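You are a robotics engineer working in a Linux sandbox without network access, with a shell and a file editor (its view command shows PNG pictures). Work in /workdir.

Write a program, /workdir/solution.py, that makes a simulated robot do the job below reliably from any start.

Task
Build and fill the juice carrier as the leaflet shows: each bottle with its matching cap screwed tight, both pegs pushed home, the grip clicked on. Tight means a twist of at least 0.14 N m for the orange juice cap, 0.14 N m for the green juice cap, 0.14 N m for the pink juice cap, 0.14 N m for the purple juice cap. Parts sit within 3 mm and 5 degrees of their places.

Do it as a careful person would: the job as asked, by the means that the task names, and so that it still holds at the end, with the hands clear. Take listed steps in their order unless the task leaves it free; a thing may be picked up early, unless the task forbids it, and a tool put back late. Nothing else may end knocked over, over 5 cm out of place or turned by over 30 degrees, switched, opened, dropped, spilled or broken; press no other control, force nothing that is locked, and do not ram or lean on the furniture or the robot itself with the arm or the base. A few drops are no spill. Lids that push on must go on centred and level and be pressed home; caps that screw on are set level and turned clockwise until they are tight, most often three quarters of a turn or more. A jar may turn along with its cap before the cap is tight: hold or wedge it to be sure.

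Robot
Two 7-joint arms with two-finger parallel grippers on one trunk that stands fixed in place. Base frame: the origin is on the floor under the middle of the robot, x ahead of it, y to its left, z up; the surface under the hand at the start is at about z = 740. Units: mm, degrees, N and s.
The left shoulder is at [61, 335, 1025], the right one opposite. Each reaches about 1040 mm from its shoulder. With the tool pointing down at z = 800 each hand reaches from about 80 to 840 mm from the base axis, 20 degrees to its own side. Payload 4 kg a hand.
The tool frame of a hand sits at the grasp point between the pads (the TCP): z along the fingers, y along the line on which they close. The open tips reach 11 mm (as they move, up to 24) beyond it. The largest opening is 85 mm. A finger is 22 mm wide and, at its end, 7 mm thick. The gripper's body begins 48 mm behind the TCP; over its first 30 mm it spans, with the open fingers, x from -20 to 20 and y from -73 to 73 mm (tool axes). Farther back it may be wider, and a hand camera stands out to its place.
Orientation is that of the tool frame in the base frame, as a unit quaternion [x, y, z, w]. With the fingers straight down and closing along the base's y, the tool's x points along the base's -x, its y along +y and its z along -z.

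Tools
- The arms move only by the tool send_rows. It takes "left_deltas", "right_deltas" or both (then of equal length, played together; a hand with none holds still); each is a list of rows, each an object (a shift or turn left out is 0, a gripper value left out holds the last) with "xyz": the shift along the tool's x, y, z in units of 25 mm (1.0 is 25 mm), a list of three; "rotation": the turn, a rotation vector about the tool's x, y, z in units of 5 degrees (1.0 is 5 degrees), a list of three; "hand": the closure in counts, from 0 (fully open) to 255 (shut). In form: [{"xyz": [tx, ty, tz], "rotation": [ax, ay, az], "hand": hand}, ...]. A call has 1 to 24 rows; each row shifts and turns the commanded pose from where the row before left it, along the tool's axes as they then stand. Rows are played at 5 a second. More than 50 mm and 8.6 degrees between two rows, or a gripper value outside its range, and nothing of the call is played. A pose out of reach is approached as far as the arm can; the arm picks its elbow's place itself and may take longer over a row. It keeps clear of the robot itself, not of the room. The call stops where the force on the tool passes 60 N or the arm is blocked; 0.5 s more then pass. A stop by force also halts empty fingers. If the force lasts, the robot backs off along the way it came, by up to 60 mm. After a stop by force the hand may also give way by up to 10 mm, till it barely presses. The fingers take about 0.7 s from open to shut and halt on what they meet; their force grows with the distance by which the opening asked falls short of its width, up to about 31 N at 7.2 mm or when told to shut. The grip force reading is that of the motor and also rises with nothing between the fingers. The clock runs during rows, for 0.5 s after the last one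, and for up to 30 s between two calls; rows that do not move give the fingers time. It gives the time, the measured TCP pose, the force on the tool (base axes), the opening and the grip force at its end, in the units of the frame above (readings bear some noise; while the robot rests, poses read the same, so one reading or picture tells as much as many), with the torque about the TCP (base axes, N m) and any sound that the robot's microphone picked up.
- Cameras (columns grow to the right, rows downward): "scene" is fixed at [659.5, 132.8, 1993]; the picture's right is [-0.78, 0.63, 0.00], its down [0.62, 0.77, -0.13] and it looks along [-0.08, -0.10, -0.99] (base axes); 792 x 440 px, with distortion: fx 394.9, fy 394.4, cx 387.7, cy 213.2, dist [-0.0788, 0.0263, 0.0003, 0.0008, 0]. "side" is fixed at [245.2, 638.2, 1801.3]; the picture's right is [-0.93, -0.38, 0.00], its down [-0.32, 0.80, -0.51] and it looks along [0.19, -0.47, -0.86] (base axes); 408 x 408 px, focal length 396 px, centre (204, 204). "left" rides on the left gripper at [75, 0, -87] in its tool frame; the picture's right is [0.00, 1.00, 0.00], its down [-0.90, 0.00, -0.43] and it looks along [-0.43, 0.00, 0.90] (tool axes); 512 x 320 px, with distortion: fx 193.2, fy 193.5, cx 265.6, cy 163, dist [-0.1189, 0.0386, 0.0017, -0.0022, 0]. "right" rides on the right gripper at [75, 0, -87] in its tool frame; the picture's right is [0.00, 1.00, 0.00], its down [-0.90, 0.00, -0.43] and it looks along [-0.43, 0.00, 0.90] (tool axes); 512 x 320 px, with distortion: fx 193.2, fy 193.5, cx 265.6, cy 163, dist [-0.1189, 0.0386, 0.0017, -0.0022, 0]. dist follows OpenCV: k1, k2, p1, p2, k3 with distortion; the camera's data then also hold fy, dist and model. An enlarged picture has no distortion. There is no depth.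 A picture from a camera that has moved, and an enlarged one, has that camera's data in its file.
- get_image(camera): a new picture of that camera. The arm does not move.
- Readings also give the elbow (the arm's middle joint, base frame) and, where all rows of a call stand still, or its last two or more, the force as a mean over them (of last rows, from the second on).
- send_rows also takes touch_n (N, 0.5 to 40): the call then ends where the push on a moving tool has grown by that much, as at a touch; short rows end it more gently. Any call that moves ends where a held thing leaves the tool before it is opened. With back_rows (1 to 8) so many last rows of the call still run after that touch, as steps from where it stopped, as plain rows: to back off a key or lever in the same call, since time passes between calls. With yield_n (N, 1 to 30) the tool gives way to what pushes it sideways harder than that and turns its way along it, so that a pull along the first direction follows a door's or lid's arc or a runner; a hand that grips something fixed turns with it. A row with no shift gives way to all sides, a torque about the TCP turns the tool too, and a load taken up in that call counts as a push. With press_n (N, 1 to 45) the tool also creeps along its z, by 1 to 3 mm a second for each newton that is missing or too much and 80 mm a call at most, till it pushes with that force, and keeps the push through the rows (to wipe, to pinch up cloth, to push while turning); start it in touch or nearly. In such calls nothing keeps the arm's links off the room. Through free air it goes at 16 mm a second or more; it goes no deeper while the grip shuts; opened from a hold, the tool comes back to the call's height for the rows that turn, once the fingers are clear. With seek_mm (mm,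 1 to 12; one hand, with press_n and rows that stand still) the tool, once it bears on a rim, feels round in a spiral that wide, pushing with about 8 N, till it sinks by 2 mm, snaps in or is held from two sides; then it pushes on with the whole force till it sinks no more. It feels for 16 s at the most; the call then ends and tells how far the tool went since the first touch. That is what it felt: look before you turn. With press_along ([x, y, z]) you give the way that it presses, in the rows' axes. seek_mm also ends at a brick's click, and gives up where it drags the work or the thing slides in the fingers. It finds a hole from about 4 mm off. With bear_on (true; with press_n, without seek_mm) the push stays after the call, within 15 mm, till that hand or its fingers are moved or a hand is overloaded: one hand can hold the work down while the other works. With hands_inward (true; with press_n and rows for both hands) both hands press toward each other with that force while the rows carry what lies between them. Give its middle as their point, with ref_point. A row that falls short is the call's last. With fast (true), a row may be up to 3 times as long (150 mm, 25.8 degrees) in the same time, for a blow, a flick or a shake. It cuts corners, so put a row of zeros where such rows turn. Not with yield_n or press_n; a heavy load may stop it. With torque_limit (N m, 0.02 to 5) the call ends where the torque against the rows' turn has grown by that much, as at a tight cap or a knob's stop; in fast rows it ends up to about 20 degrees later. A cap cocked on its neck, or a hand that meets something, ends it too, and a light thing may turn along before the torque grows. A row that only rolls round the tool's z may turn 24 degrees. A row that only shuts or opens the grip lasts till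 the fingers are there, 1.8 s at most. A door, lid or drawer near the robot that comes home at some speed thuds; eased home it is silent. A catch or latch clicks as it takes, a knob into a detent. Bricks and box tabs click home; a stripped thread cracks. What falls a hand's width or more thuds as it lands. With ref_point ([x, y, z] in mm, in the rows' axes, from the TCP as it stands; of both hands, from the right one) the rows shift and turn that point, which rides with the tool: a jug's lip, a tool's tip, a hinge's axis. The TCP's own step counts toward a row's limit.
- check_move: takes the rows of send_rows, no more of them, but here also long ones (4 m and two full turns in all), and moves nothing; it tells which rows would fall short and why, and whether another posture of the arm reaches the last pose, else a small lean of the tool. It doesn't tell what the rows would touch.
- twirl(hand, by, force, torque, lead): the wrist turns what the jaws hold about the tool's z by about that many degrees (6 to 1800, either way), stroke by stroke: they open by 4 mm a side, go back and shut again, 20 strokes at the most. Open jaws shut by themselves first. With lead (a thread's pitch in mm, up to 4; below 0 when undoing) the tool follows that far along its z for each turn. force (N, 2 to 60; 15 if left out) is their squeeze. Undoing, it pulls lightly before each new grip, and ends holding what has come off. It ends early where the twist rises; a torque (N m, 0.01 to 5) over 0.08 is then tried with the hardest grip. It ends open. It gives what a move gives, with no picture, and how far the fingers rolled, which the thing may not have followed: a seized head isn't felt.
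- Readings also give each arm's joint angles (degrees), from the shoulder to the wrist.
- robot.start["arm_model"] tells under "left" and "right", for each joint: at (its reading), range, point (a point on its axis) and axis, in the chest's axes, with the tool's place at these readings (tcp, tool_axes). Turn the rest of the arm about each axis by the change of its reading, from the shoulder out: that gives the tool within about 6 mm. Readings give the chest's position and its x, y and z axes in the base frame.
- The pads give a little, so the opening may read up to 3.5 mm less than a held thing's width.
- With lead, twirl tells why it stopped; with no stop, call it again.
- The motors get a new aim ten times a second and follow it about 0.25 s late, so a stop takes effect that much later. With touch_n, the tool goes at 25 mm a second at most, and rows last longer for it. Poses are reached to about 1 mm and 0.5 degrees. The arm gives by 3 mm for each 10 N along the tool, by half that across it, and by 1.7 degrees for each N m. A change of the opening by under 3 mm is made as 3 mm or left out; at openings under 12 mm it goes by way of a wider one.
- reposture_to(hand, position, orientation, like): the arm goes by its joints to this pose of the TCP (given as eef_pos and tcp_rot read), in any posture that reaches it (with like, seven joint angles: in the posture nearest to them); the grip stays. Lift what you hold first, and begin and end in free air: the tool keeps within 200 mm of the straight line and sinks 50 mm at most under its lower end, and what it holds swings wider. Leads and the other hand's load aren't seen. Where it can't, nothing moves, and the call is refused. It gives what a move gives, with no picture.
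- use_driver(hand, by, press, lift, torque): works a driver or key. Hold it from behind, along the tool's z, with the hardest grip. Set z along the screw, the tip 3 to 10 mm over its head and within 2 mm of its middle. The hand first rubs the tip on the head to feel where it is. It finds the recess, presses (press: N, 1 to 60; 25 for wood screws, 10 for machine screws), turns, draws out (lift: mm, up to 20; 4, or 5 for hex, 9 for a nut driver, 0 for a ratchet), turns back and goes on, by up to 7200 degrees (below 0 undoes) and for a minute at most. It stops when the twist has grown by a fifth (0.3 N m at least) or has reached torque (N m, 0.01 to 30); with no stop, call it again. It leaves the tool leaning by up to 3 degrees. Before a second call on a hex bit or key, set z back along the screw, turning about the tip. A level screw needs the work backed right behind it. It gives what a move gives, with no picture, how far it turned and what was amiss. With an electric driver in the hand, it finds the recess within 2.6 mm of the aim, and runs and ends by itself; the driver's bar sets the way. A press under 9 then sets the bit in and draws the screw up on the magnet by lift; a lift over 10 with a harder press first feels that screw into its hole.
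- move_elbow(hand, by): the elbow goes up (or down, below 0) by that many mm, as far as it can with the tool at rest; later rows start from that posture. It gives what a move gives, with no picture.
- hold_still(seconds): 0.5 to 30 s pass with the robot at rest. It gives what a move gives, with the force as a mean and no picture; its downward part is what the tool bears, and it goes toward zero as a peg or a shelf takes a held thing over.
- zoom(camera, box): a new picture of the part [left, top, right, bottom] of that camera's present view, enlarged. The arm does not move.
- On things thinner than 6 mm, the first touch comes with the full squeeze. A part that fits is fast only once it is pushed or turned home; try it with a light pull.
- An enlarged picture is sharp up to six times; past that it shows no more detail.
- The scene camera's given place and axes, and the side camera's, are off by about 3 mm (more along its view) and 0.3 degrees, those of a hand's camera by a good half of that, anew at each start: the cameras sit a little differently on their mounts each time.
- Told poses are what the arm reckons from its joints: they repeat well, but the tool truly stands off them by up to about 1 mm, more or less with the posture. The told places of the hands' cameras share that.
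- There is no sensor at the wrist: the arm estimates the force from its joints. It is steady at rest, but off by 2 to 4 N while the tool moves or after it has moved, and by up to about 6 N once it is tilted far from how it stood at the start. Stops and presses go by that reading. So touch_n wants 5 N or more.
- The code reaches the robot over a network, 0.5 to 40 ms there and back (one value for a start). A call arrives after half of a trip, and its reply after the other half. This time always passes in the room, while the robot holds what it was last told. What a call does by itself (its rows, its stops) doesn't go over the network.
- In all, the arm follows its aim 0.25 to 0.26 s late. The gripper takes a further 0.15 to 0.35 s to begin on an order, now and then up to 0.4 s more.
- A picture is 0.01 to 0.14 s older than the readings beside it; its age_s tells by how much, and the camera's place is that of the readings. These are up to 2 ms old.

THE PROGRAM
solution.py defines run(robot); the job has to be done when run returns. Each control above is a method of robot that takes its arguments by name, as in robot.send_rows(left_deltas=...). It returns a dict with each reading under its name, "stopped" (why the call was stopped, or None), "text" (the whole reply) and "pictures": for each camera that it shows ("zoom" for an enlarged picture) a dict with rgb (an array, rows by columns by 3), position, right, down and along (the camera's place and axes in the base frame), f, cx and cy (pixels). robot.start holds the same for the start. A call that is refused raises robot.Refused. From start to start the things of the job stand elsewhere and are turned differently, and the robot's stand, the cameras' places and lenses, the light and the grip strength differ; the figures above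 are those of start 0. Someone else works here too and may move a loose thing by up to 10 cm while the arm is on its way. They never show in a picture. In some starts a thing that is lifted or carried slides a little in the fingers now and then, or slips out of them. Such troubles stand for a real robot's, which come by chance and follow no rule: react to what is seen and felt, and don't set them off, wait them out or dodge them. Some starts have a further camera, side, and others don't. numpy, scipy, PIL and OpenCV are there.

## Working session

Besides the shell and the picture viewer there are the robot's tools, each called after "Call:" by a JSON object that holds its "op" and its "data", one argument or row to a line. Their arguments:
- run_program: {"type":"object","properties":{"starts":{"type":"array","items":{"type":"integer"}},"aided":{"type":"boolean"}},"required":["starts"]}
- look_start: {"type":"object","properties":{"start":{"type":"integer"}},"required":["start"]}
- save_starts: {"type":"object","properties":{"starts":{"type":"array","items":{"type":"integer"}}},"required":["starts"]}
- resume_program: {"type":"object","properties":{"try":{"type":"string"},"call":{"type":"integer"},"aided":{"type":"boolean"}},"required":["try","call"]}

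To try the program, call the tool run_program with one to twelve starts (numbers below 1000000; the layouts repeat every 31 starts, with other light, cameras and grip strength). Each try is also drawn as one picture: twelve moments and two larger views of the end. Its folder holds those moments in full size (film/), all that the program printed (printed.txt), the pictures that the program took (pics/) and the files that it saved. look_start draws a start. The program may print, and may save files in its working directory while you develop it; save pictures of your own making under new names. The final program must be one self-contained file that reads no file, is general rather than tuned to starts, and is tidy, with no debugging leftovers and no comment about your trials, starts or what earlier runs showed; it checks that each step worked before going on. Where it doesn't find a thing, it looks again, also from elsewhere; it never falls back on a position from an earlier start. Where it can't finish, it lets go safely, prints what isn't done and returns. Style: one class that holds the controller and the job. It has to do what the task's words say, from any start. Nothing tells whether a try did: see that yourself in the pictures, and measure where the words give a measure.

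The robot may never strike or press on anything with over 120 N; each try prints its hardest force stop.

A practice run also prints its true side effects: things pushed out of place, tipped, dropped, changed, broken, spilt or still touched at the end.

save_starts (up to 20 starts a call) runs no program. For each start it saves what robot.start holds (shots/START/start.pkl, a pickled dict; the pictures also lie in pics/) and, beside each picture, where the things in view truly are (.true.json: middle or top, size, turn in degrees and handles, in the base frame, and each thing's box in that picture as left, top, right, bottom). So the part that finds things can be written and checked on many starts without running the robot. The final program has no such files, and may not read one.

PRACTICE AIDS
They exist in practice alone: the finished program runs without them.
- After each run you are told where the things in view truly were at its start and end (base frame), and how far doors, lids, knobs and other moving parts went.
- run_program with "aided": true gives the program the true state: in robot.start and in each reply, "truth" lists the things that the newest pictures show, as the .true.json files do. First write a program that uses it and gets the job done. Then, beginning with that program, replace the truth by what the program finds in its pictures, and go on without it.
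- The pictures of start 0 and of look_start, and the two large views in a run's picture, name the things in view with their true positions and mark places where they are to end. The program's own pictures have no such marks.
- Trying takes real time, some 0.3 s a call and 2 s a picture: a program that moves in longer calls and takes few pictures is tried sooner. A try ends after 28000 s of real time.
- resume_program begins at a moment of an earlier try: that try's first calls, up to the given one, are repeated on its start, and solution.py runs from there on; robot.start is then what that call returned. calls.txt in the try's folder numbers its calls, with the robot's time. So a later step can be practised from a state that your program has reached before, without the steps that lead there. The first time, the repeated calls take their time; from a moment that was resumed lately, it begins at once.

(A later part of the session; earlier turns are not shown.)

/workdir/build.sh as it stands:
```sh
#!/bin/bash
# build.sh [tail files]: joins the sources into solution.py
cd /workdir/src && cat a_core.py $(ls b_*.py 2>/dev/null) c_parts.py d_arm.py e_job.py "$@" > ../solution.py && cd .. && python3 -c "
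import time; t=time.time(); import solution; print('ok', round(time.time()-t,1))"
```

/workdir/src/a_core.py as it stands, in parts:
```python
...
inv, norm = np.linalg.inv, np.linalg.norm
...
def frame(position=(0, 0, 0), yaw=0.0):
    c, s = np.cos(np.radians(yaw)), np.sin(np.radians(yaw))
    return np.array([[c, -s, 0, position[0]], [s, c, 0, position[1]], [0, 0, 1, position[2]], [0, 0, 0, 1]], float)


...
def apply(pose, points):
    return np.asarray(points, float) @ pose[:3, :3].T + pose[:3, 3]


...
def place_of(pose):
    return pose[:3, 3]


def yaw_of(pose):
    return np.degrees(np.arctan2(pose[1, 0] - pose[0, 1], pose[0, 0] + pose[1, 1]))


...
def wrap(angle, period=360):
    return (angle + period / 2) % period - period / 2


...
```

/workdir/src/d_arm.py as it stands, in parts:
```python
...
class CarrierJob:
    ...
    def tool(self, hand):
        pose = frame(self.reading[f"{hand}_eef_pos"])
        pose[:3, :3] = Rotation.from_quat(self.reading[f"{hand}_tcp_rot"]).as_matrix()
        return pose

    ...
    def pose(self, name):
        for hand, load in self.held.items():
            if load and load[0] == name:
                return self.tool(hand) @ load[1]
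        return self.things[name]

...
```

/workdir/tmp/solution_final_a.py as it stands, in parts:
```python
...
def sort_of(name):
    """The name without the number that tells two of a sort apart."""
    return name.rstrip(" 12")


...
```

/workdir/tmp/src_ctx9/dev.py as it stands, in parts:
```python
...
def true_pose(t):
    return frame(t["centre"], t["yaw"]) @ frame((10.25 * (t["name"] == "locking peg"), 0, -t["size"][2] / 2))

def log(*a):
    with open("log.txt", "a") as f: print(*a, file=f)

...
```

Call:
{"op": "run_program", "data": {
  "starts": [3110,7132,9303,12404,15511,18612,21713,24814,27915,31016,62017,93018]
}}

```text
start 3110: the program ran to its end; ended at 1511 s after 747 calls; force stops 0; side effects: none; picture: runs/045_start3110/film.png
truly, at the start (base frame, mm): carrier base middle [757.0, -130.0, 779.0], turned 157.0 degrees; plain slat middle [612.0, 120.0, 767.0], turned -93.0 degrees; green slat middle [577.0, 122.0, 767.0], turned -93.0 degrees; plain slat middle [682.0, 117.0, 767.0], turned -93.0 degrees; green slat middle [647.0, 119.0, 767.0], turned -93.0 degrees; cross divider middle [717.0, 115.0, 782.0], turned -93.0 degrees; handle board middle [757.0, 113.0, 844.0], turned -93.0 degrees; locking peg middle [634.0, 219.0, 748.0], turned 162.0 degrees; locking peg middle [760.0, 395.0, 748.0], turned 131.0 degrees; mango juice bottle middle [458.0, -14.0, 799.0], turned 175.0 degrees; lime juice bottle middle [591.0, -312.0, 799.0], turned -85.0 degrees; guava juice bottle middle [603.0, -594.0, 799.0], turned 29.0 degrees; grape juice bottle middle [597.0, -205.0, 799.0], turned 133.0 degrees; orange juice cap middle [663.0, -480.0, 747.0], turned 47.0 degrees; green juice cap middle [755.0, -402.0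, 747.0], turned -101.0 degrees; pink juice cap middle [687.0, -296.0, 747.0], turned 63.0 degrees
truly, at the end (base frame, mm): carrier base middle [445.0, 3.0, 779.0], turned 94.0 degrees; plain slat middle [382.0, -1.0, 767.0], turned -86.0 degrees; green slat middle [382.0, -1.0, 797.0], turned -86.0 degrees; plain slat middle [507.0, 6.0, 767.0], turned -86.0 degrees; green slat middle [507.0, 7.0, 797.0], turned -86.0 degrees; cross divider middle [445.0, 3.0, 782.0], turned 4.0 degrees; handle board middle [445.0, 3.0, 844.0], turned -86.0 degrees; locking peg middle [449.0, -67.0, 800.0], turned -87.0 degrees; locking peg middle [440.0, 73.0, 800.0], turned 94.0 degrees; mango juice bottle middle [482.0, -26.0, 811.0], turned -178.0 degrees; lime juice bottle middle [477.0, 38.0, 811.0], turned 3.0 degrees; guava juice bottle middle [410.0, 32.0, 811.0], turned 93.0 degrees; grape juice bottle middle [414.0, -30.0, 811.0], turned -178.0 degrees; orange juice cap middle [482.0, -26.0, 865.0], turned -9.0 degrees; green juice cap middle [477.0, 38.0, 865.0], turned -158.0 degrees; pink juice cap middle [410.0, 32.0, 865.0], turned -85.0 degrees
The carrier is built and filled.

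start 7132: the program ran to its end; ended at 1750 s after 882 calls; force stops 0; side effects: none; picture: runs/045_start7132/film.png
truly, at the start (base frame, mm): carrier base middle [709.0, 111.0, 779.0], turned -81.0 degrees; plain slat middle [560.0, 325.0, 767.0], turned -83.0 degrees; green slat middle [526.0, 321.0, 767.0], turned -83.0 degrees; plain slat middle [630.0, 333.0, 767.0], turned -83.0 degrees; green slat middle [595.0, 329.0, 767.0], turned -83.0 degrees; cross divider middle [665.0, 337.0, 782.0], turned -83.0 degrees; handle board middle [704.0, 342.0, 844.0], turned -83.0 degrees; locking peg middle [567.0, 226.0, 748.0], turned -170.0 degrees; locking peg middle [777.0, 473.0, 748.0], turned 18.0 degrees; mango juice bottle middle [704.0, -121.0, 799.0], turned 63.0 degrees; lime juice bottle middle [571.0, 70.0, 799.0], turned 169.0 degrees; guava juice bottle middle [636.0, -19.0, 799.0], turned 112.0 degrees; grape juice bottle middle [678.0, -371.0, 799.0], turned 155.0 degrees; orange juice cap middle [663.0, -219.0, 747.0], turned 41.0 degrees; green juice cap middle [587.0, -372.0, 747.0], turned -126.0 degrees; pink juice cap middle [392.0, -131.0, 747.0], turned -127.0 degrees
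truly, at the end (base frame, mm): carrier base middle [384.0, 12.0, 779.0], turned -95.0 degrees; plain slat middle [321.0, 17.0, 767.0], turned -95.0 degrees; green slat middle [321.0, 16.0, 797.0], turned -95.0 degrees; plain slat middle [446.0, 7.0, 767.0], turned -95.0 degrees; green slat middle [446.0, 7.0, 797.0], turned -95.0 degrees; cross divider middle [384.0, 12.0, 782.0], turned -5.0 degrees; handle board middle [384.0, 12.0, 844.0], turned -95.0 degrees; locking peg middle [378.0, -58.0, 800.0], turned -96.0 degrees; locking peg middle [390.0, 82.0, 799.0], turned 86.0 degrees; mango juice bottle middle [416.0, -22.0, 811.0], turned 84.0 degrees; lime juice bottle middle [420.0, 42.0, 811.0], turned 174.0 degrees; guava juice bottle middle [351.0, 47.0, 811.0], turned 174.0 degrees; grape juice bottle middle [349.0, -17.0, 811.0], turned 174.0 degrees; orange juice cap middle [416.0, -22.0, 865.0], turned -25.0 degrees; green juice cap middle [420.0, 42.0, 865.0], turned 168.0 degrees; pink juice cap middle [351.0, 47.0, 865.0], turned -164.0 degrees
plain slat 1: the plain slat 1 does not go in
purple cap: the fingers missed the purple cap
peg 1: there was no room to grip the peg 1
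The carrier is built and filled.

start 9303: the program ran to its end; ended at 1557 s after 778 calls; force stops 0; side effects: none; picture: runs/045_start9303/film.png
truly, at the start (base frame, mm): carrier base middle [641.0, 122.0, 779.0], turned 173.0 degrees; plain slat middle [626.0, 298.0, 767.0], turned -82.0 degrees; green slat middle [591.0, 293.0, 767.0], turned -82.0 degrees; plain slat middle [695.0, 308.0, 767.0], turned -82.0 degrees; green slat middle [660.0, 303.0, 767.0], turned -82.0 degrees; cross divider middle [730.0, 313.0, 782.0], turned -82.0 degrees; handle board middle [769.0, 318.0, 844.0], turned -82.0 degrees; locking peg middle [539.0, 465.0, 748.0], turned 62.0 degrees; locking peg middle [616.0, 415.0, 748.0], turned -18.0 degrees; mango juice bottle middle [558.0, -50.0, 799.0], turned 87.0 degrees; lime juice bottle middle [778.0, 120.0, 799.0], turned -115.0 degrees; guava juice bottle middle [623.0, -233.0, 799.0], turned -162.0 degrees; grape juice bottle middle [555.0, -134.0, 799.0], turned 77.0 degrees; orange juice cap middle [736.0, -71.0, 747.0], turned -88.0 degrees; green juice cap middle [418.0, -36.0, 747.0], turned 56.0 degrees; pink juice cap middle [725.0, -280.0, 747.0], turned -73.0 degrees
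truly, at the end (base frame, mm): carrier base middle [546.0, 15.0, 779.0], turned -91.0 degrees; plain slat middle [609.0, 14.0, 767.0], turned -91.0 degrees; green slat middle [609.0, 14.0, 797.0], turned -91.0 degrees; plain slat middle [484.0, 17.0, 767.0], turned -91.0 degrees; green slat middle [484.0, 17.0, 797.0], turned -91.0 degrees; cross divider middle [547.0, 15.0, 782.0], turned -1.0 degrees; handle board middle [547.0, 16.0, 844.0], turned -91.0 degrees; locking peg middle [548.0, 85.0, 799.0], turned 89.0 degrees; locking peg middle [545.0, -55.0, 800.0], turned -92.0 degrees; mango juice bottle middle [513.0, 49.0, 811.0], turned 87.0 degrees; lime juice bottle middle [513.0, -16.0, 811.0], turned 178.0 degrees; guava juice bottle middle [581.0, -17.0, 811.0], turned -93.0 degrees; grape juice bottle middle [581.0, 46.0, 811.0], turned 88.0 degrees; orange juice cap middle [513.0, 49.0, 865.0], turned 31.0 degrees; green juice cap middle [513.0, -16.0, 865.0], turned 23.0 degrees; pink juice cap middle [581.0, -17.0, 865.0], turned -106.0 degrees
The carrier is built and filled.

start 12404: the program ran to its end; ended at 1421 s after 671 calls; force stops 0; side effects: none; picture: runs/045_start12404/film.png
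truly, at the start (base frame, mm): carrier base middle [621.0, 45.0, 779.0], turned -133.0 degrees; plain slat middle [512.0, 263.0, 767.0], turned -96.0 degrees; green slat middle [478.0, 267.0, 767.0], turned -96.0 degrees; plain slat middle [582.0, 256.0, 767.0], turned -96.0 degrees; green slat middle [547.0, 260.0, 767.0], turned -96.0 degrees; cross divider middle [617.0, 253.0, 782.0], turned -96.0 degrees; handle board middle [657.0, 248.0, 844.0], turned -96.0 degrees; locking peg middle [812.0, 329.0, 748.0], turned -2.0 degrees; locking peg middle [527.0, 434.0, 748.0], turned 2.0 degrees; mango juice bottle middle [591.0, -102.0, 799.0], turned -87.0 degrees; lime juice bottle middle [387.0, -142.0, 799.0], turned 122.0 degrees; guava juice bottle middle [783.0, 76.0, 799.0], turned 172.0 degrees; grape juice bottle middle [589.0, -396.0, 799.0], turned 117.0 degrees; orange juice cap middle [762.0, -395.0, 747.0], turned -52.0 degrees; green juice cap middle [663.0, -169.0, 747.0], turned 28.0 degrees; pink juice cap middle [555.0, -212.0, 747.0], turned 103.0 degrees
truly, at the end (base frame, mm): carrier base middle [424.0, 13.0, 779.0], turned -85.0 degrees; plain slat middle [362.0, 7.0, 767.0], turned -85.0 degrees; green slat middle [362.0, 7.0, 797.0], turned -85.0 degrees; plain slat middle [487.0, 18.0, 767.0], turned -85.0 degrees; green slat middle [487.0, 18.0, 797.0], turned -85.0 degrees; cross divider middle [424.0, 13.0, 782.0], turned 5.0 degrees; handle board middle [424.0, 13.0, 844.0], turned -85.0 degrees; locking peg middle [431.0, -57.0, 800.0], turned -85.0 degrees; locking peg middle [418.0, 82.0, 799.0], turned 95.0 degrees; mango juice bottle middle [462.0, -15.0, 811.0], turned 4.0 degrees; lime juice bottle middle [456.0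, 48.0, 811.0], turned -176.0 degrees; guava juice bottle middle [388.0, 41.0, 811.0], turned 94.0 degrees; grape juice bottle middle [394.0, -22.0, 811.0], turned -176.0 degrees; orange juice cap middle [462.0, -15.0, 865.0], turned -46.0 degrees; green juice cap middle [456.0, 48.0, 865.0], turned -148.0 degrees; pink juice cap middle [388.0, 41.0, 865.0], turned 108.0 degrees
The carrier is built and filled.

start 15511: the program ran to its end; ended at 1456 s after 676 calls; force stops 0; side effects: none; picture: runs/045_start15511/film.png
truly, at the start (base frame, mm): carrier base middle [697.0, 38.0, 779.0], turned -156.0 degrees; plain slat middle [671.0, 230.0, 767.0], turned -85.0 degrees; green slat middle [636.0, 227.0, 767.0], turned -85.0 degrees; plain slat middle [741.0, 236.0, 767.0], turned -85.0 degrees; green slat middle [706.0, 233.0, 767.0], turned -85.0 degrees; cross divider middle [776.0, 239.0, 782.0], turned -85.0 degrees; handle board middle [815.0, 242.0, 844.0], turned -85.0 degrees; locking peg middle [491.0, 160.0, 748.0], turned 175.0 degrees; locking peg middle [479.0, 326.0, 748.0], turned 49.0 degrees; mango juice bottle middle [554.0, 30.0, 799.0], turned -90.0 degrees; lime juice bottle middle [691.0, -400.0, 799.0], turned 67.0 degrees; guava juice bottle middle [788.0, -115.0, 799.0], turned -52.0 degrees; grape juice bottle middle [499.0, -85.0, 799.0], turned -18.0 degrees; orange juice cap middle [582.0, -150.0, 747.0], turned 60.0 degrees; green juice cap middle [577.0, -293.0, 747.0], turned 57.0 degrees; pink juice cap middle [685.0, -182.0, 747.0], turned 142.0 degrees
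truly, at the end (base frame, mm): carrier base middle [400.0, 40.0, 779.0], turned -92.0 degrees; plain slat middle [337.0, 42.0, 767.0], turned -92.0 degrees; green slat middle [337.0, 42.0, 797.0], turned -92.0 degrees; plain slat middle [462.0, 39.0, 767.0], turned -92.0 degrees; green slat middle [462.0, 38.0, 797.0], turned -92.0 degrees; cross divider middle [400.0, 40.0, 782.0], turned -2.0 degrees; handle board middle [400.0, 40.0, 844.0], turned -92.0 degrees; locking peg middle [398.0, -30.0, 800.0], turned -92.0 degrees; locking peg middle [402.0, 110.0, 800.0], turned 88.0 degrees; mango juice bottle middle [433.0, 8.0, 811.0], turned -3.0 degrees; lime juice bottle middle [433.0, 71.0, 811.0], turned 87.0 degrees; guava juice bottle middle [368.0, 74.0, 811.0], turned -3.0 degrees; grape juice bottle middle [367.0, 10.0, 811.0], turned -3.0 degrees; orange juice cap middle [433.0, 8.0, 865.0], turned -3.0 degrees; green juice cap middle [433.0, 71.0, 865.0], turned -14.0 degrees; pink juice cap middle [368.0, 74.0, 865.0], turned 101.0 degrees
The carrier is built and filled.

start 18612: the program ran to its end; ended at 1483 s after 701 calls; force stops 0; side effects: none; picture: runs/045_start18612/film.png
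truly, at the start (base frame, mm): carrier base middle [534.0, 6.0, 779.0], turned 103.0 degrees; plain slat middle [614.0, 188.0, 767.0], turned -90.0 degrees; green slat middle [579.0, 188.0, 767.0], turned -90.0 degrees; plain slat middle [684.0, 188.0, 767.0], turned -90.0 degrees; green slat middle [649.0, 188.0, 767.0], turned -90.0 degrees; cross divider middle [719.0, 187.0, 782.0], turned -90.0 degrees; handle board middle [759.0, 187.0, 844.0], turned -90.0 degrees; locking peg middle [771.0, 295.0, 748.0], turned -125.0 degrees; locking peg middle [472.0, 145.0, 748.0], turned 134.0 degrees; mango juice bottle middle [760.0, -433.0, 799.0], turned 98.0 degrees; lime juice bottle middle [522.0, -137.0, 799.0], turned -19.0 degrees; guava juice bottle middle [619.0, -512.0, 799.0], turned 55.0 degrees; grape juice bottle middle [641.0, -142.0, 799.0], turned -167.0 degrees; orange juice cap middle [414.0, -309.0, 747.0], turned -173.0 degrees; green juice cap middle [656.0, -279.0, 747.0], turned 76.0 degrees; pink juice cap middle [576.0, -261.0, 747.0], turned 146.0 degrees
truly, at the end (base frame, mm): carrier base middle [447.0, 2.0, 779.0], turned 95.0 degrees; plain slat middle [384.0, -4.0, 767.0], turned -85.0 degrees; green slat middle [384.0, -4.0, 797.0], turned -85.0 degrees; plain slat middle [509.0, 8.0, 767.0], turned -85.0 degrees; green slat middle [509.0, 8.0, 797.0], turned -85.0 degrees; cross divider middle [447.0, 2.0, 782.0], turned 5.0 degrees; handle board middle [447.0, 2.0, 844.0], turned -85.0 degrees; locking peg middle [440.0, 72.0, 800.0], turned 96.0 degrees; locking peg middle [453.0, -67.0, 800.0], turned -85.0 degrees; mango juice bottle middle [483.0, -25.0, 811.0], turned -176.0 degrees; lime juice bottle middle [477.0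, 38.0, 811.0], turned 4.0 degrees; guava juice bottle middle [410.0, 31.0, 811.0], turned 94.0 degrees; grape juice bottle middle [417.0, -33.0, 811.0], turned -86.0 degrees; orange juice cap middle [483.0, -25.0, 865.0], turned 72.0 degrees; green juice cap middle [477.0, 38.0, 865.0], turned -12.0 degrees; pink juice cap middle [410.0, 31.0, 865.0], turned 30.0 degrees
The carrier is built and filled.

start 21713: the program ran to its end; ended at 621 s after 278 calls; force stops 0; side effects: none; picture: runs/045_start21713/film.png
truly, at the start (base frame, mm): carrier base middle [602.0, -43.0, 779.0], turned 94.0 degrees; plain slat middle [574.0, 195.0, 767.0], turned -98.0 degrees; green slat middle [539.0, 200.0, 767.0], turned -98.0 degrees; plain slat middle [643.0, 185.0, 767.0], turned -98.0 degrees; green slat middle [608.0, 190.0, 767.0], turned -98.0 degrees; cross divider middle [677.0, 180.0, 782.0], turned -98.0 degrees; handle board middle [717.0, 174.0, 844.0], turned -98.0 degrees; locking peg middle [513.0, 426.0, 748.0], turned -175.0 degrees; locking peg middle [797.0, 355.0, 748.0], turned 61.0 degrees; mango juice bottle middle [728.0, -170.0, 799.0], turned 66.0 degrees; lime juice bottle middle [632.0, -311.0, 799.0], turned 59.0 degrees; guava juice bottle middle [614.0, -207.0, 799.0], turned -61.0 degrees; grape juice bottle middle [430.0, -14.0, 799.0], turned 31.0 degrees; orange juice cap middle [699.0, -468.0, 747.0], turned 163.0 degrees; green juice cap middle [842.0, -491.0, 747.0], turned -66.0 degrees; pink juice cap middle [532.0, -170.0, 747.0], turned -170.0 degrees
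truly, at the end (base frame, mm): carrier base middle [425.0, -4.0, 779.0], turned 101.0 degrees; plain slat middle [327.0, -33.0, 743.0], turned -88.0 degrees; green slat middle [324.0, -14.0, 750.0], turned -64.0 degrees; plain slat middle [486.0, 8.0, 767.0], turned -79.0 degrees; green slat middle [607.0, 190.0, 767.0], turned -98.0 degrees; cross divider middle [677.0, 180.0, 782.0], turned -98.0 degrees; handle board middle [716.0, 174.0, 844.0], turned -98.0 degrees; locking peg middle [513.0, 426.0, 748.0], turned -175.0 degrees; locking peg middle [797.0, 355.0, 748.0], turned 61.0 degrees; mango juice bottle middle [728.0, -170.0, 799.0], turned 66.0 degrees; lime juice bottle middle [632.0, -311.0, 799.0], turned 59.0 degrees; guava juice bottle middle [614.0, -207.0, 799.0], turned -61.0 degrees; grape juice bottle middle [330.0, 226.0, 799.0], turned 60.0 degrees; orange juice cap middle [699.0, -468.0, 747.0], turned 163.0 degrees; green juice cap middle [842.0, -491.0, 747.0], turned -66.0 degrees; pink juice cap middle [532.0, -170.0, 747.0], turned -170.0 degrees
green slat 1: the green slat 1 does not sit right
green slat 1: the green slat 1 slipped out of the fingers
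green slat 1: the right hand did not get to its goal
green slat 1: the right hand did not get to its goal
green slat 1: the right hand did not get to its goal
green slat 1: the right hand did not get to its goal
green slat 1: the right hand did not get to its goal
green slat 1: the right hand did not get to its goal
Not done: green slat 1, green slat 2, divider, purple bottle, pink bottle, orange bottle, green bottle, purple cap, pink cap, orange cap, green cap, handle, peg 1, peg 2, pressing the pegs, grip, clicking the grip.

start 24814: the program ran to its end; ended at 1492 s after 728 calls; force stops 0; side effects: none; picture: runs/045_start24814/film.png
truly, at the start (base frame, mm): carrier base middle [497.0, 28.0, 779.0], turned -27.0 degrees; plain slat middle [578.0, 271.0, 767.0], turned -71.0 degrees; green slat middle [545.0, 260.0, 767.0], turned -71.0 degrees; plain slat middle [644.0, 293.0, 767.0], turned -71.0 degrees; green slat middle [611.0, 282.0, 767.0], turned -71.0 degrees; cross divider middle [678.0, 305.0, 782.0], turned -71.0 degrees; handle board middle [715.0, 318.0, 844.0], turned -71.0 degrees; locking peg middle [818.0, 261.0, 748.0], turned -80.0 degrees; locking peg middle [438.0, 209.0, 748.0], turned 86.0 degrees; mango juice bottle middle [530.0, -147.0, 799.0], turned 150.0 degrees; lime juice bottle middle [701.0, -65.0, 799.0], turned -17.0 degrees; guava juice bottle middle [724.0, 116.0, 799.0], turned -107.0 degrees; grape juice bottle middle [548.0, -263.0, 799.0], turned 178.0 degrees; orange juice cap middle [448.0, -351.0, 747.0], turned -117.0 degrees; green juice cap middle [552.0, -349.0, 747.0], turned 32.0 degrees; pink juice cap middle [739.0, -203.0, 747.0], turned 149.0 degrees
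truly, at the end (base frame, mm): carrier base middle [449.0, 3.0, 779.0], turned 94.0 degrees; plain slat middle [512.0, 7.0, 767.0], turned -86.0 degrees; green slat middle [512.0, 7.0, 797.0], turned -86.0 degrees; plain slat middle [387.0, -2.0, 767.0], turned -86.0 degrees; green slat middle [387.0, -2.0, 797.0], turned -86.0 degrees; cross divider middle [450.0, 2.0, 782.0], turned 4.0 degrees; handle board middle [449.0, 3.0, 844.0], turned -86.0 degrees; locking peg middle [444.0, 73.0, 799.0], turned 94.0 degrees; locking peg middle [455.0, -68.0, 799.0], turned -86.0 degrees; mango juice bottle middle [414.0, 33.0, 811.0], turned -177.0 degrees; lime juice bottle middle [420.0, -31.0, 811.0], turned 4.0 degrees; guava juice bottle middle [487.0, -27.0, 811.0], turned -177.0 degrees; grape juice bottle middle [482.0, 37.0, 811.0], turned -87.0 degrees; orange juice cap middle [414.0, 33.0, 865.0], turned -143.0 degrees; green juice cap middle [420.0, -31.0, 865.0], turned -80.0 degrees; pink juice cap middle [487.0, -27.0, 865.0], turned 93.0 degrees
green cap: the fingers met something beside the green cap
The carrier is built and filled.

start 27915: the program ran to its end; ended at 1478 s after 715 calls; force stops 0; side effects: none; picture: runs/045_start27915/film.png
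truly, at the start (base frame, mm): carrier base middle [573.0, 87.0, 779.0], turned -93.0 degrees; plain slat middle [611.0, 255.0, 767.0], turned -77.0 degrees; green slat middle [577.0, 247.0, 767.0], turned -77.0 degrees; plain slat middle [679.0, 270.0, 767.0], turned -77.0 degrees; green slat middle [645.0, 262.0, 767.0], turned -77.0 degrees; cross divider middle [714.0, 277.0, 782.0], turned -77.0 degrees; handle board middle [753.0, 286.0, 844.0], turned -77.0 degrees; locking peg middle [660.0, 440.0, 748.0], turned -36.0 degrees; locking peg middle [536.0, 377.0, 748.0], turned -179.0 degrees; mango juice bottle middle [368.0, -169.0, 799.0], turned 170.0 degrees; lime juice bottle middle [712.0, -75.0, 799.0], turned 150.0 degrees; guava juice bottle middle [447.0, -103.0, 799.0], turned 163.0 degrees; grape juice bottle middle [638.0, -311.0, 799.0], turned -147.0 degrees; orange juice cap middle [757.0, -201.0, 747.0], turned -86.0 degrees; green juice cap middle [524.0, -240.0, 747.0], turned -47.0 degrees; pink juice cap middle [724.0, -396.0, 747.0], turned -103.0 degrees
truly, at the end (base frame, mm): carrier base middle [405.0, 41.0, 779.0], turned -98.0 degrees; plain slat middle [342.0, 49.0, 767.0], turned -98.0 degrees; green slat middle [342.0, 49.0, 797.0], turned -98.0 degrees; plain slat middle [467.0, 33.0, 767.0], turned -98.0 degrees; green slat middle [467.0, 33.0, 797.0], turned -98.0 degrees; cross divider middle [405.0, 41.0, 782.0], turned -8.0 degrees; handle board middle [404.0, 41.0, 844.0], turned -98.0 degrees; locking peg middle [414.0, 110.0, 800.0], turned 83.0 degrees; locking peg middle [395.0, -30.0, 800.0], turned -98.0 degrees; mango juice bottle middle [435.0, 5.0, 811.0], turned -99.0 degrees; lime juice bottle middle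 [442.0, 68.0, 811.0], turned 171.0 degrees; guava juice bottle middle [374.0, 76.0, 811.0], turned 170.0 degrees; grape juice bottle middle [368.0, 14.0, 811.0], turned -99.0 degrees; orange juice cap middle [435.0, 5.0, 865.0], turned -125.0 degrees; green juice cap middle [442.0, 68.0, 865.0], turned -86.0 degrees; pink juice cap middle [374.0, 76.0, 865.0], turned 128.0 degrees
The carrier is built and filled.

start 31016: the program ran to its end; ended at 1714 s after 854 calls; force stops 0; side effects: none; picture: runs/045_start31016/film.png
truly, at the start (base frame, mm): carrier base middle [648.0, 142.0, 779.0], turned -26.0 degrees; plain slat middle [597.0, 334.0, 767.0], turned -77.0 degrees; green slat middle [563.0, 326.0, 767.0], turned -77.0 degrees; plain slat middle [665.0, 349.0, 767.0], turned -77.0 degrees; green slat middle [631.0, 342.0, 767.0], turned -77.0 degrees; cross divider middle [699.0, 357.0, 782.0], turned -77.0 degrees; handle board middle [738.0, 366.0, 844.0], turned -77.0 degrees; locking peg middle [749.0, 503.0, 748.0], turned -150.0 degrees; locking peg middle [631.0, 456.0, 748.0], turned -44.0 degrees; mango juice bottle middle [426.0, 198.0, 799.0], turned 79.0 degrees; lime juice bottle middle [751.0, -364.0, 799.0], turned 164.0 degrees; guava juice bottle middle [716.0, -60.0, 799.0], turned 91.0 degrees; grape juice bottle middle [620.0, -298.0, 799.0], turned -107.0 degrees; orange juice cap middle [535.0, -125.0, 747.0], turned -47.0 degrees; green juice cap middle [769.0, -173.0, 747.0], turned 172.0 degrees; pink juice cap middle [559.0, -193.0, 747.0], turned -70.0 degrees
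truly, at the end (base frame, mm): carrier base middle [451.0, 9.0, 779.0], turned 103.0 degrees; plain slat middle [513.0, 22.0, 767.0], turned -77.0 degrees; green slat middle [513.0, 22.0, 797.0], turned -77.0 degrees; plain slat middle [390.0, -5.0, 767.0], turned -77.0 degrees; green slat middle [390.0, -5.0, 797.0], turned -77.0 degrees; cross divider middle [452.0, 9.0, 782.0], turned 13.0 degrees; handle board middle [451.0, 9.0, 844.0], turned -77.0 degrees; locking peg middle [436.0, 77.0, 799.0], turned 103.0 degrees; locking peg middle [467.0, -60.0, 800.0], turned -79.0 degrees; mango juice bottle middle [412.0, 32.0, 811.0], turned 102.0 degrees; lime juice bottle middle [426.0, -30.0, 811.0], turned -79.0 degrees; guava juice bottle middle [492.0, -15.0, 811.0], turned 101.0 degrees; grape juice bottle middle [476.0, 46.0, 811.0], turned -76.0 degrees; orange juice cap middle [412.0, 32.0, 865.0], turned -3.0 degrees; green juice cap middle [426.0, -30.0, 865.0], turned -147.0 degrees; pink juice cap middle [492.0, -15.0, 865.0], turned 87.0 degrees
plain slat 2: the plain slat 2 does not go in
drawing back: the left hand did not get to its goal
The carrier is built and filled.

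start 62017: the program ran to its end; ended at 1496 s after 732 calls; force stops 0; side effects: none; picture: runs/045_start62017/film.png
truly, at the start (base frame, mm): carrier base middle [483.0, 37.0, 779.0], turned 136.0 degrees; plain slat middle [590.0, 296.0, 767.0], turned -94.0 degrees; green slat middle [555.0, 298.0, 767.0], turned -94.0 degrees; plain slat middle [660.0, 291.0, 767.0], turned -94.0 degrees; green slat middle [625.0, 294.0, 767.0], turned -94.0 degrees; cross divider middle [694.0, 289.0, 782.0], turned -94.0 degrees; handle board middle [734.0, 287.0, 844.0], turned -94.0 degrees; locking peg middle [724.0, 406.0, 748.0], turned -81.0 degrees; locking peg middle [632.0, 418.0, 748.0], turned -123.0 degrees; mango juice bottle middle [570.0, -135.0, 799.0], turned 106.0 degrees; lime juice bottle middle [693.0, 85.0, 799.0], turned 11.0 degrees; guava juice bottle middle [760.0, -43.0, 799.0], turned 151.0 degrees; grape juice bottle middle [433.0, -262.0, 799.0], turned -12.0 degrees; orange juice cap middle [517.0, -376.0, 747.0], turned -23.0 degrees; green juice cap middle [473.0, -173.0, 747.0], turned -81.0 degrees; pink juice cap middle [527.0, -452.0, 747.0], turned 161.0 degrees
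truly, at the end (base frame, mm): carrier base middle [449.0, 2.0, 779.0], turned -80.0 degrees; plain slat middle [511.0, 14.0, 767.0], turned -80.0 degrees; green slat middle [511.0, 13.0, 797.0], turned -80.0 degrees; plain slat middle [388.0, -9.0, 767.0], turned -80.0 degrees; green slat middle [388.0, -9.0, 797.0], turned -80.0 degrees; cross divider middle [449.0, 2.0, 782.0], turned 10.0 degrees; handle board middle [449.0, 2.0, 844.0], turned -80.0 degrees; locking peg middle [462.0, -67.0, 800.0], turned -80.0 degrees; locking peg middle [436.0, 71.0, 800.0], turned 100.0 degrees; mango juice bottle middle [412.0, 28.0, 811.0], turned -170.0 degrees; lime juice bottle middle [423.0, -36.0, 811.0], turned 9.0 degrees; guava juice bottle middle [490.0, -23.0, 811.0], turned 99.0 degrees; grape juice bottle middle [477.0, 39.0, 811.0], turned 9.0 degrees; orange juice cap middle [412.0, 28.0, 865.0], turned -103.0 degrees; green juice cap middle [423.0, -36.0, 865.0], turned -132.0 degrees; pink juice cap middle [490.0, -23.0, 865.0], turned 110.0 degrees
peg 2: the peg 2 slipped out of the fingers
The carrier is built and filled.

start 93018: the program ran to its end; ended at 1415 s after 700 calls; force stops 0; side effects: none; picture: runs/045_start93018/film.png
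truly, at the start (base frame, mm): carrier base middle [550.0, 34.0, 779.0], turned -14.0 degrees; plain slat middle [531.0, 321.0, 767.0], turned -95.0 degrees; green slat middle [496.0, 323.0, 767.0], turned -95.0 degrees; plain slat middle [601.0, 315.0, 767.0], turned -95.0 degrees; green slat middle [566.0, 318.0, 767.0], turned -95.0 degrees; cross divider middle [636.0, 312.0, 782.0], turned -95.0 degrees; handle board middle [676.0, 309.0, 844.0], turned -95.0 degrees; locking peg middle [832.0, 428.0, 748.0], turned -27.0 degrees; locking peg middle [704.0, 509.0, 748.0], turned -97.0 degrees; mango juice bottle middle [750.0, -3.0, 799.0], turned 160.0 degrees; lime juice bottle middle [679.0, 174.0, 799.0], turned -5.0 degrees; guava juice bottle middle [520.0, -262.0, 799.0], turned -130.0 degrees; grape juice bottle middle [524.0, -365.0, 799.0], turned 134.0 degrees; orange juice cap middle [590.0, -163.0, 747.0], turned 60.0 degrees; green juice cap middle [616.0, -301.0, 747.0], turned -84.0 degrees; pink juice cap middle [619.0, -378.0, 747.0], turned -50.0 degrees
truly, at the end (base frame, mm): carrier base middle [450.0, 6.0, 779.0], turned 100.0 degrees; plain slat middle [512.0, 17.0, 767.0], turned -80.0 degrees; green slat middle [512.0, 17.0, 797.0], turned -80.0 degrees; plain slat middle [388.0, -6.0, 767.0], turned -80.0 degrees; green slat middle [388.0, -6.0, 797.0], turned -80.0 degrees; cross divider middle [450.0, 6.0, 782.0], turned 10.0 degrees; handle board middle [450.0, 6.0, 844.0], turned -80.0 degrees; locking peg middle [462.0, -63.0, 800.0], turned -81.0 degrees; locking peg middle [437.0, 75.0, 800.0], turned 100.0 degrees; mango juice bottle middle [412.0, 31.0, 811.0], turned -171.0 degrees; lime juice bottle middle [423.0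, -31.0, 811.0], turned 9.0 degrees; guava juice bottle middle [490.0, -19.0, 811.0], turned -81.0 degrees; grape juice bottle middle [479.0, 44.0, 811.0], turned -171.0 degrees; orange juice cap middle [412.0, 31.0, 865.0], turned -22.0 degrees; green juice cap middle [423.0, -31.0, 865.0], turned 19.0 degrees; pink juice cap middle [490.0, -19.0, 865.0], turned -68.0 degrees
The carrier is built and filled.
```

View /workdir/tmp/hp.png

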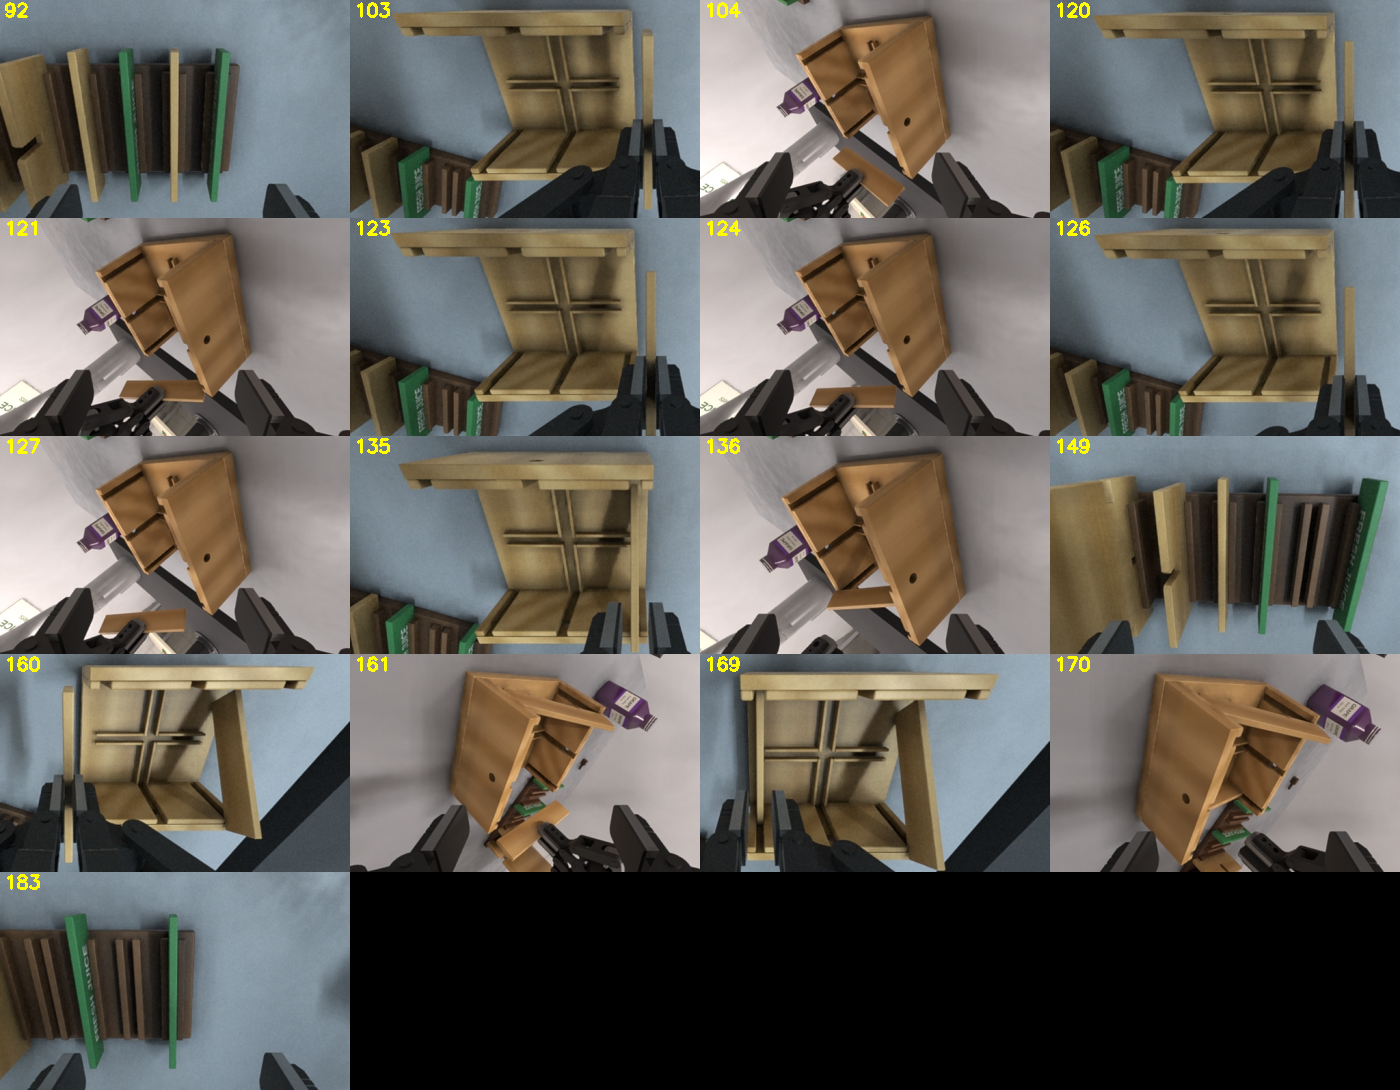

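```bash
cd /workdir && cat src/y.py; sed -n 1,135p src/dev.py | cut -c1-200; sed -n 84,122p runs/045_start21713/calls.txt | awk '{printf "%s:%s:%s ",$1,$2,substr($4,1,4)}'
```

```text
def run(robot):
    print(os.getcwd())
    make(robot).run()


# ================================================================== development only
import pickle, os, time, glob, traceback
TRUE = {"carrier base": "base", "cross divider": "divider", "handle board": "handle", "mango juice bottle": "orange bottle",
        "lime juice bottle": "green bottle", "guava juice bottle": "pink bottle", "grape juice bottle": "purple bottle",
        "orange juice cap": "orange cap", "green juice cap": "green cap", "pink juice cap": "pink cap", "purple juice cap": "purple cap"}

def true_pose(t):
    return frame(t["centre"], t["yaw"]) @ frame((10.25 * (t["name"] == "locking peg"), 0, -t["size"][2] / 2))

def log(*a):
    with open("log.txt", "a") as f: print(*a, file=f)

def slim(view):
    return {k: v for k, v in view.items() if k not in ("tones", "colours", "paints", "vacant", "covers")}

class Dev(CarrierJob):
    n = 0
    ncalls = 0
    stop_before = None
    def call(self, control, **a):
        self.ncalls += 1
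        r = super().call(control, **a)
        odd = [l for l in r["text"].split("\n") if not l.startswith(("clock", "left_", "right_", "chest", "picture", "stopped")) and l.strip() and "joints allow" not in l and "stops so far" not in l]
        if control == "reposture_to": log(f"   [{self.ncalls}] reposture", a["hand"], np.round(a["like"]), r[a["hand"] + "_joint angles"], r["stopped"], odd)
        if control == "twirl": log(f"   [{self.ncalls}] twirl", a["by"], r["stopped"], r.get("fingers rolled"), r[a["hand"] + "_moment"])
        if control == "send_rows":
            hands = [h for h in SIDE if h + "_deltas" in a]
            if len(hands) == 2 or "press_n" in a: log(f"   [{self.ncalls}] press", [(r[h + "_eef_pos"], r[h + "_wrist_force"], r[h + "_moment"][2]) for h in hands])
            if r["stopped"] or odd:
                log(f"   [{self.ncalls}]", str(r["stopped"])[:150].replace("the force on the tool changed by as much as was asked", "TOUCH")[:90], str(odd)[:200], [r[h + "_joint angles"] for h in hand
        if r.get("truth") and a.get("camera") == "scene" and control == "get_image": self.truth = r["truth"]
        return r

    def set_gap(self, hand, gap):
        super().set_gap(hand, gap)
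        if gap == 0: log(f"   [{self.ncalls}] shut {hand}", self.gap(hand), self.force(hand))

    def lower(self, hand, goal, *a, **k):
        r = super().lower(hand, goal, *a, **k)
        log(f"   [{self.ncalls}] lower short {r:.1f}", self.force(hand))
        return r

    def squeeze(self, hand, home):
        r = super().squeeze(hand, home)
        log(f"   [{self.ncalls}] squeeze short {r:.1f}")
        return r

    def take(self, hand, name, hold, *a):
        log(f"   take {name} {hand}", tool_numbers(hand, self.pose(name) @ hold["pick"]).round(), posture(hand, self.pose(name) @ hold["pick"]).round())
        super().take(hand, name, hold, *a)

    def watch(self, *a):
        ok = super().watch(*a)
        if not ok: log("!! no observer")
        return ok

    def calibrate(self, hand):
        super().calibrate(hand)
        e = inv(frame(place_of(self.mount[hand]))) @ self.mount_error[hand] @ frame(place_of(self.mount[hand]))
        log("   calibrated", hand, place_of(e).round(1), rotvec_of(e).round(2), place_of(self.pose("base")).round(1))

    def overview(self):
        c = self.ncalls
        v = super().overview()
        self.n += 1
        cv2.imwrite(f"f{self.n:03d}_top.jpg", v["rgb"][:, :, ::-1])
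        if not os.path.exists("top.pkl") and not self.built: pickle.dump({"view": slim(v), "truth": getattr(self, "truth", [])}, open("top.pkl", "wb"))
        self.finds = [f"  f{self.n:03d} top({self.ncalls - c}):"]
        return v

    def found(self, name, view, pose, merit, anywhere):
        old = self.things.get(name)
        if pose is None: return
        d = 999 if old is None else norm(place_of(old) - place_of(pose))
        self.finds.append(f"{'?' * anywhere}{name[:2]}{name.split()[-1][0]} {merit:.2f}" + (f" AT {place_of(pose).round().astype(int).tolist()} {yaw_of(pose):.0f} d{d:.0f}" if d > 6 else ""))

    def survey(self, name):
        self.finds = []
        try: super().survey(name)
        finally:
            log(*self.finds)
            self.tell()

    def tell(self):
        now = {}
        for t in getattr(self, "truth", []):
            k = t["name"]
            while k in now: k += "+"
            now[k] = (*[int(v) for v in t["centre"]], int(t["yaw"]), t.get("tilt"))
        old = getattr(self, "told", {})
        ch = [f"{k} {v}" for k, v in now.items() if k in old and (norm(np.subtract(v[:3], old[k][:3])) > 1.5 or abs(wrap(v[3] - old[k][3])) > 1 or v[4] != old[k][4])]
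        if ch: log("  truth:", "; ".join(ch))
        self.told = now

    def picture(self, camera, *a, **k):
        v = super().picture(camera, *a, **k)
        if camera in SIDE:
            v["grippers"] = [((round(self.gap(camera)), 16), self.tool(camera)), ((round(self.gap(OTHER[camera])),), self.tool(OTHER[camera]))]
        return v

    def draw(self, name, views, res):
        ims = []
        for view in views:
            im = cv2.resize(view["rgb"], None, fx=2, fy=2, interpolation=cv2.INTER_CUBIC).copy()
            for v, P, uv, n, w in res["matches"] if res else []:
                if v is view:
                    q = project(view, apply(res["pose"], P))
                    for a, b, nn, ww in zip(q, uv, n, w):
                        ok = abs((a - b) @ nn) < 1 and ww > 0.01
                        cv2.circle(im, tuple(int(round(t * 16)) for t in (a + 0.5) * 2 - 0.5), 18, (0, 255, 255) if ok else (255, 0, 0), -1, cv2.LINE_AA, 4)
            ims.append(cv2.resize(im, (1024, 640)))
        self.n += 1
        cv2.imwrite(f"f{self.n:03d}_{name.replace(' ', '_')}.jpg", np.hstack(ims)[:, :, ::-1])

    def dump(self, **k):
        with open(f"f{self.n:03d}.pkl", "wb") as f:
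            pickle.dump({**k, "views": [slim(v) for v in k["views"]], "things": dict(self.things), "held": dict(self.held), "tools": {h: self.tool(h) for h in SIDE}, "gaps": {h: self.gap(h) for h in S

    def hunted(self, name, views, spot, res):
        if views: self.draw("hunt " + name, views, res)
        self.dump(name=name, views=views, spot=spot, new=res and res["pose"], truth=getattr(self, "truth", []))
        log(f"  f{self.n:03d} HUNT {name} at {spot.round()} views {len(views)}:", res and f"sup {res['support']:.2f}/{res['count']} col {res['share']:.2f} mid {apply(res['pose'], model_of(name)['middl

    def seen(self, name, views, res):
        self.draw(name, views, res)
        old = self.pose(name)
        self.dump(name=name, views=views, old=old, new=res["pose"])
        who = traceback.extract_stack()[-2].name
        who = traceback.extract_stack()[-4].name if who == "refine" else who
        c = frame(model_of(name)["middle"])
        d = inv(old @ c) @ res["pose"] @ c
        if who == "check_load":
            t = self.tool(next(h for h in SIDE if self.held[h] and self.held[h][0] == name)) @ frame(16 * Z)
84:166.8:send 85:170.1:send 86:171.6:send 87:172.6:send 88:175.9:send 89:177.9:send 90:178.8:send 91:182.6:send 92:184.1:send 93:185.0:send 94:186.0:send 95:187.0:send 96:187.0:zoom 97:187.3:zoom 98:188.5:send 99:188.5:zoom 100:188.8:zoom 101:190.0:send 102:190.0:zoom 103:190.3:zoom 104:191.5:send 105:192.4:send 106:195.7:send 107:199.1:send 108:200.2:send 109:201.7:send 110:201.7:zoom 111:202.0:zoom 112:208.5:send 113:209.8:send 114:215.9:send 115:217.8:send 116:217.8:get_ 117:217.8:zoom 118:217.9:zoom 119:217.9:zoom 120:217.9:zoom 121:225.6:send 122:227.7:send 
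```

```bash
cd /workdir && sed -n 135,175p src/dev.py | cut -c1-170; python3 hp.py 045_start7132 60 150 5; cp tmp/hp.png tmp/hp1.png; python3 hp.py 045_start31016 100 200 5
```

```text
            t = self.tool(next(h for h in SIDE if self.held[h] and self.held[h][0] == name)) @ frame(16 * Z)
            d = inv(t) @ res["pose"] @ inv(old) @ t
        log(f"  f{self.n:03d} {who}{len(views)} {name}: sup {res['support']:.2f}/{res['count']} col {res.get('share', -1):.2f} at {place_of(res['pose']).round(1)} {yaw_of

    def state(self):
        s = {k: v for k, v in self.__dict__.items() if k not in ("robot", "lens", "top", "tiles")}
        s["top"], s["tiles"] = None, {}
        s["reading"] = {k: v for k, v in self.reading.items() if k != "pictures"}
        s["lens"] = {c: {**slim(l), "rgb": np.zeros(l["rgb"].shape[:2] + (0,))} for c, l in self.lens.items()}
        return s

    def mark(self, label):
        log(f"== {label} call {self.ncalls} clock {self.reading['clock']} real {time.time() - T0:.0f} cpu {time.process_time():.0f}")
        with open(f"state_{self.reading['clock']:.1f}_{self.ncalls}.pkl", "wb") as f:
            pickle.dump(self.state(), f)

    def attempt(self, title, action):
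        self.mark(title)
        if title == self.stop_before: raise SystemExit
        def loud():
            try: action()
            except Exception as e:
                log("!!", title, repr(e))
                if not isinstance(e, (Setback, self.robot.Refused)):
                    log(traceback.format_exc()); raise Setback("BUG " + repr(e))
                raise
        return super().attempt(title, loud)

T0 = time.time()

def make(robot):
    if robot.start["clock"] == 0: return Dev(robot)
    files = [f for f in glob.glob("/workdir/runs/*/state_*.pkl") if abs(float(f.split("_")[-2]) - robot.start["clock"]) < 6]
    for f in sorted(files, key=lambda f: (round(abs(float(f.split("_")[-2]) - robot.start["clock"])), -os.path.getmtime(f))):
        s = pickle.load(open(f, "rb"))
        if all(norm(np.subtract(s["reading"][k], robot.start[k])) < 3 for k in ("left_eef_pos", "right_eef_pos")):
            job = Dev.__new__(Dev)
            job.__dict__.update(s); job.robot = robot; job.reading.update(robot.start); job.stop_before = None
            log("resumed", f)
            return job
    raise RuntimeError("no state")
12
17
```

View /workdir/tmp/hp.png

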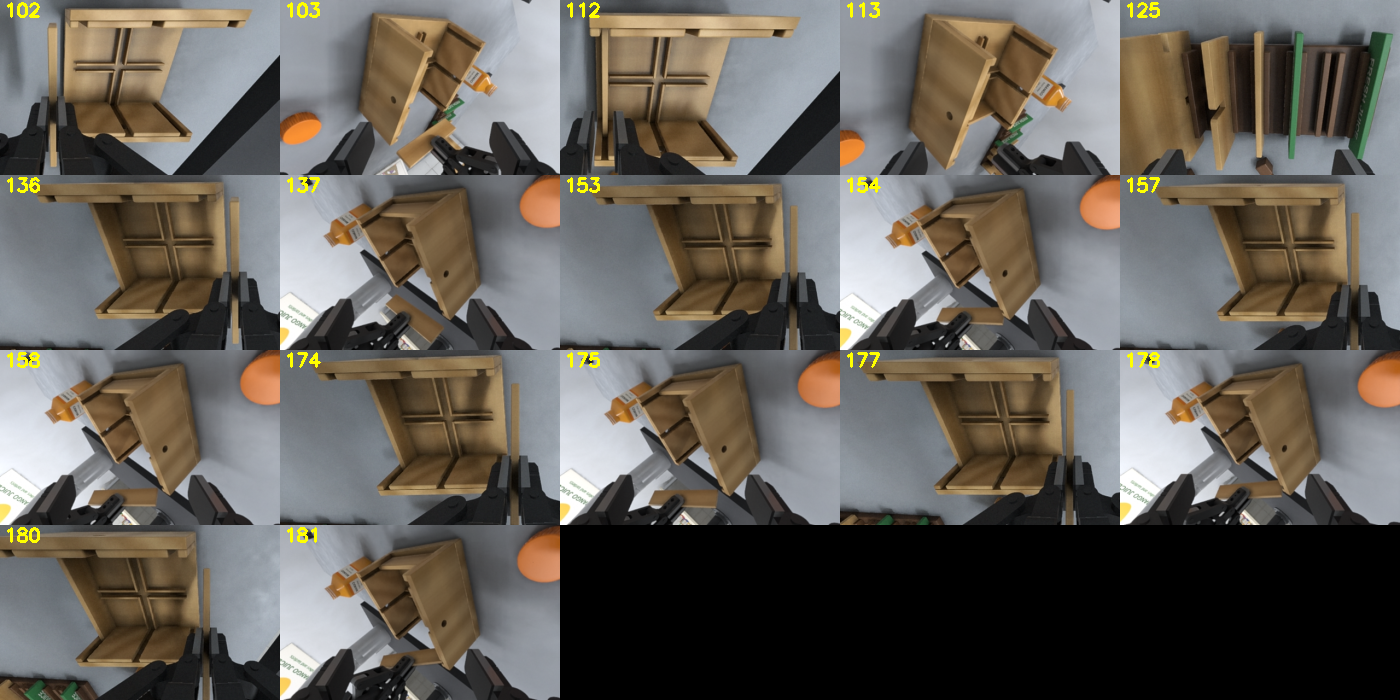

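```bash
cd /workdir && sed -i 's/"lens", "top", "tiles"/"lens", "last_tones", "tiles"/; s/s\["top"\], s\["tiles"\]/s["last_tones"], s["tiles"]/' src/dev.py && cat > src/z.py <<'EOF'


class Probe(Dev):
    stop_before = "divider"
    def rel(self, hand, label):
        T = self.reading.get("truth") or []
        name = self.held[hand][0]
        b = [t for t in T if t["name"] == "carrier base"]; s = [t for t in T if t["name"] == sort_of(name)]
        if not b or not s: return log("   REL", label, "no truth")
        s = min(s, key=lambda t: norm(np.array(t["centre"]) - place_of(self.pose(name))))
        B = true_pose(b[0])
        if abs(wrap(yaw_of(B) - yaw_of(self.pose("base")))) > 90: B = B @ frame(yaw=180)
        own = apply(inv(self.pose("base")) @ self.pose(name), 15 * Z)
        log("   REL", label, "true", apply(inv(B), s["centre"]).round(1), "tilt", s.get("tilt"), "own", own.round(1), "base err", place_of(inv(B) @ self.pose("base")).round(1),
            "slat err", (B[:3, :3].T @ (apply(self.pose(name), 15 * Z) - s["centre"])).round(1), "camx", (inv(B) @ self.tool(hand))[0, 0].round(1))
    def follow(self, hand, poses, gap=None, **options):
        ease = traceback.extract_stack()[-2].name == "ease_in"
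        if ease: self.rel(hand, "before")
        r = super().follow(hand, poses, gap, **options)
        if ease: self.rel(hand, "after ")
        return r


def run(robot):
    Probe(robot).run()
EOF
./build.sh dev.py z.py
```

```text
ok 1.2
```

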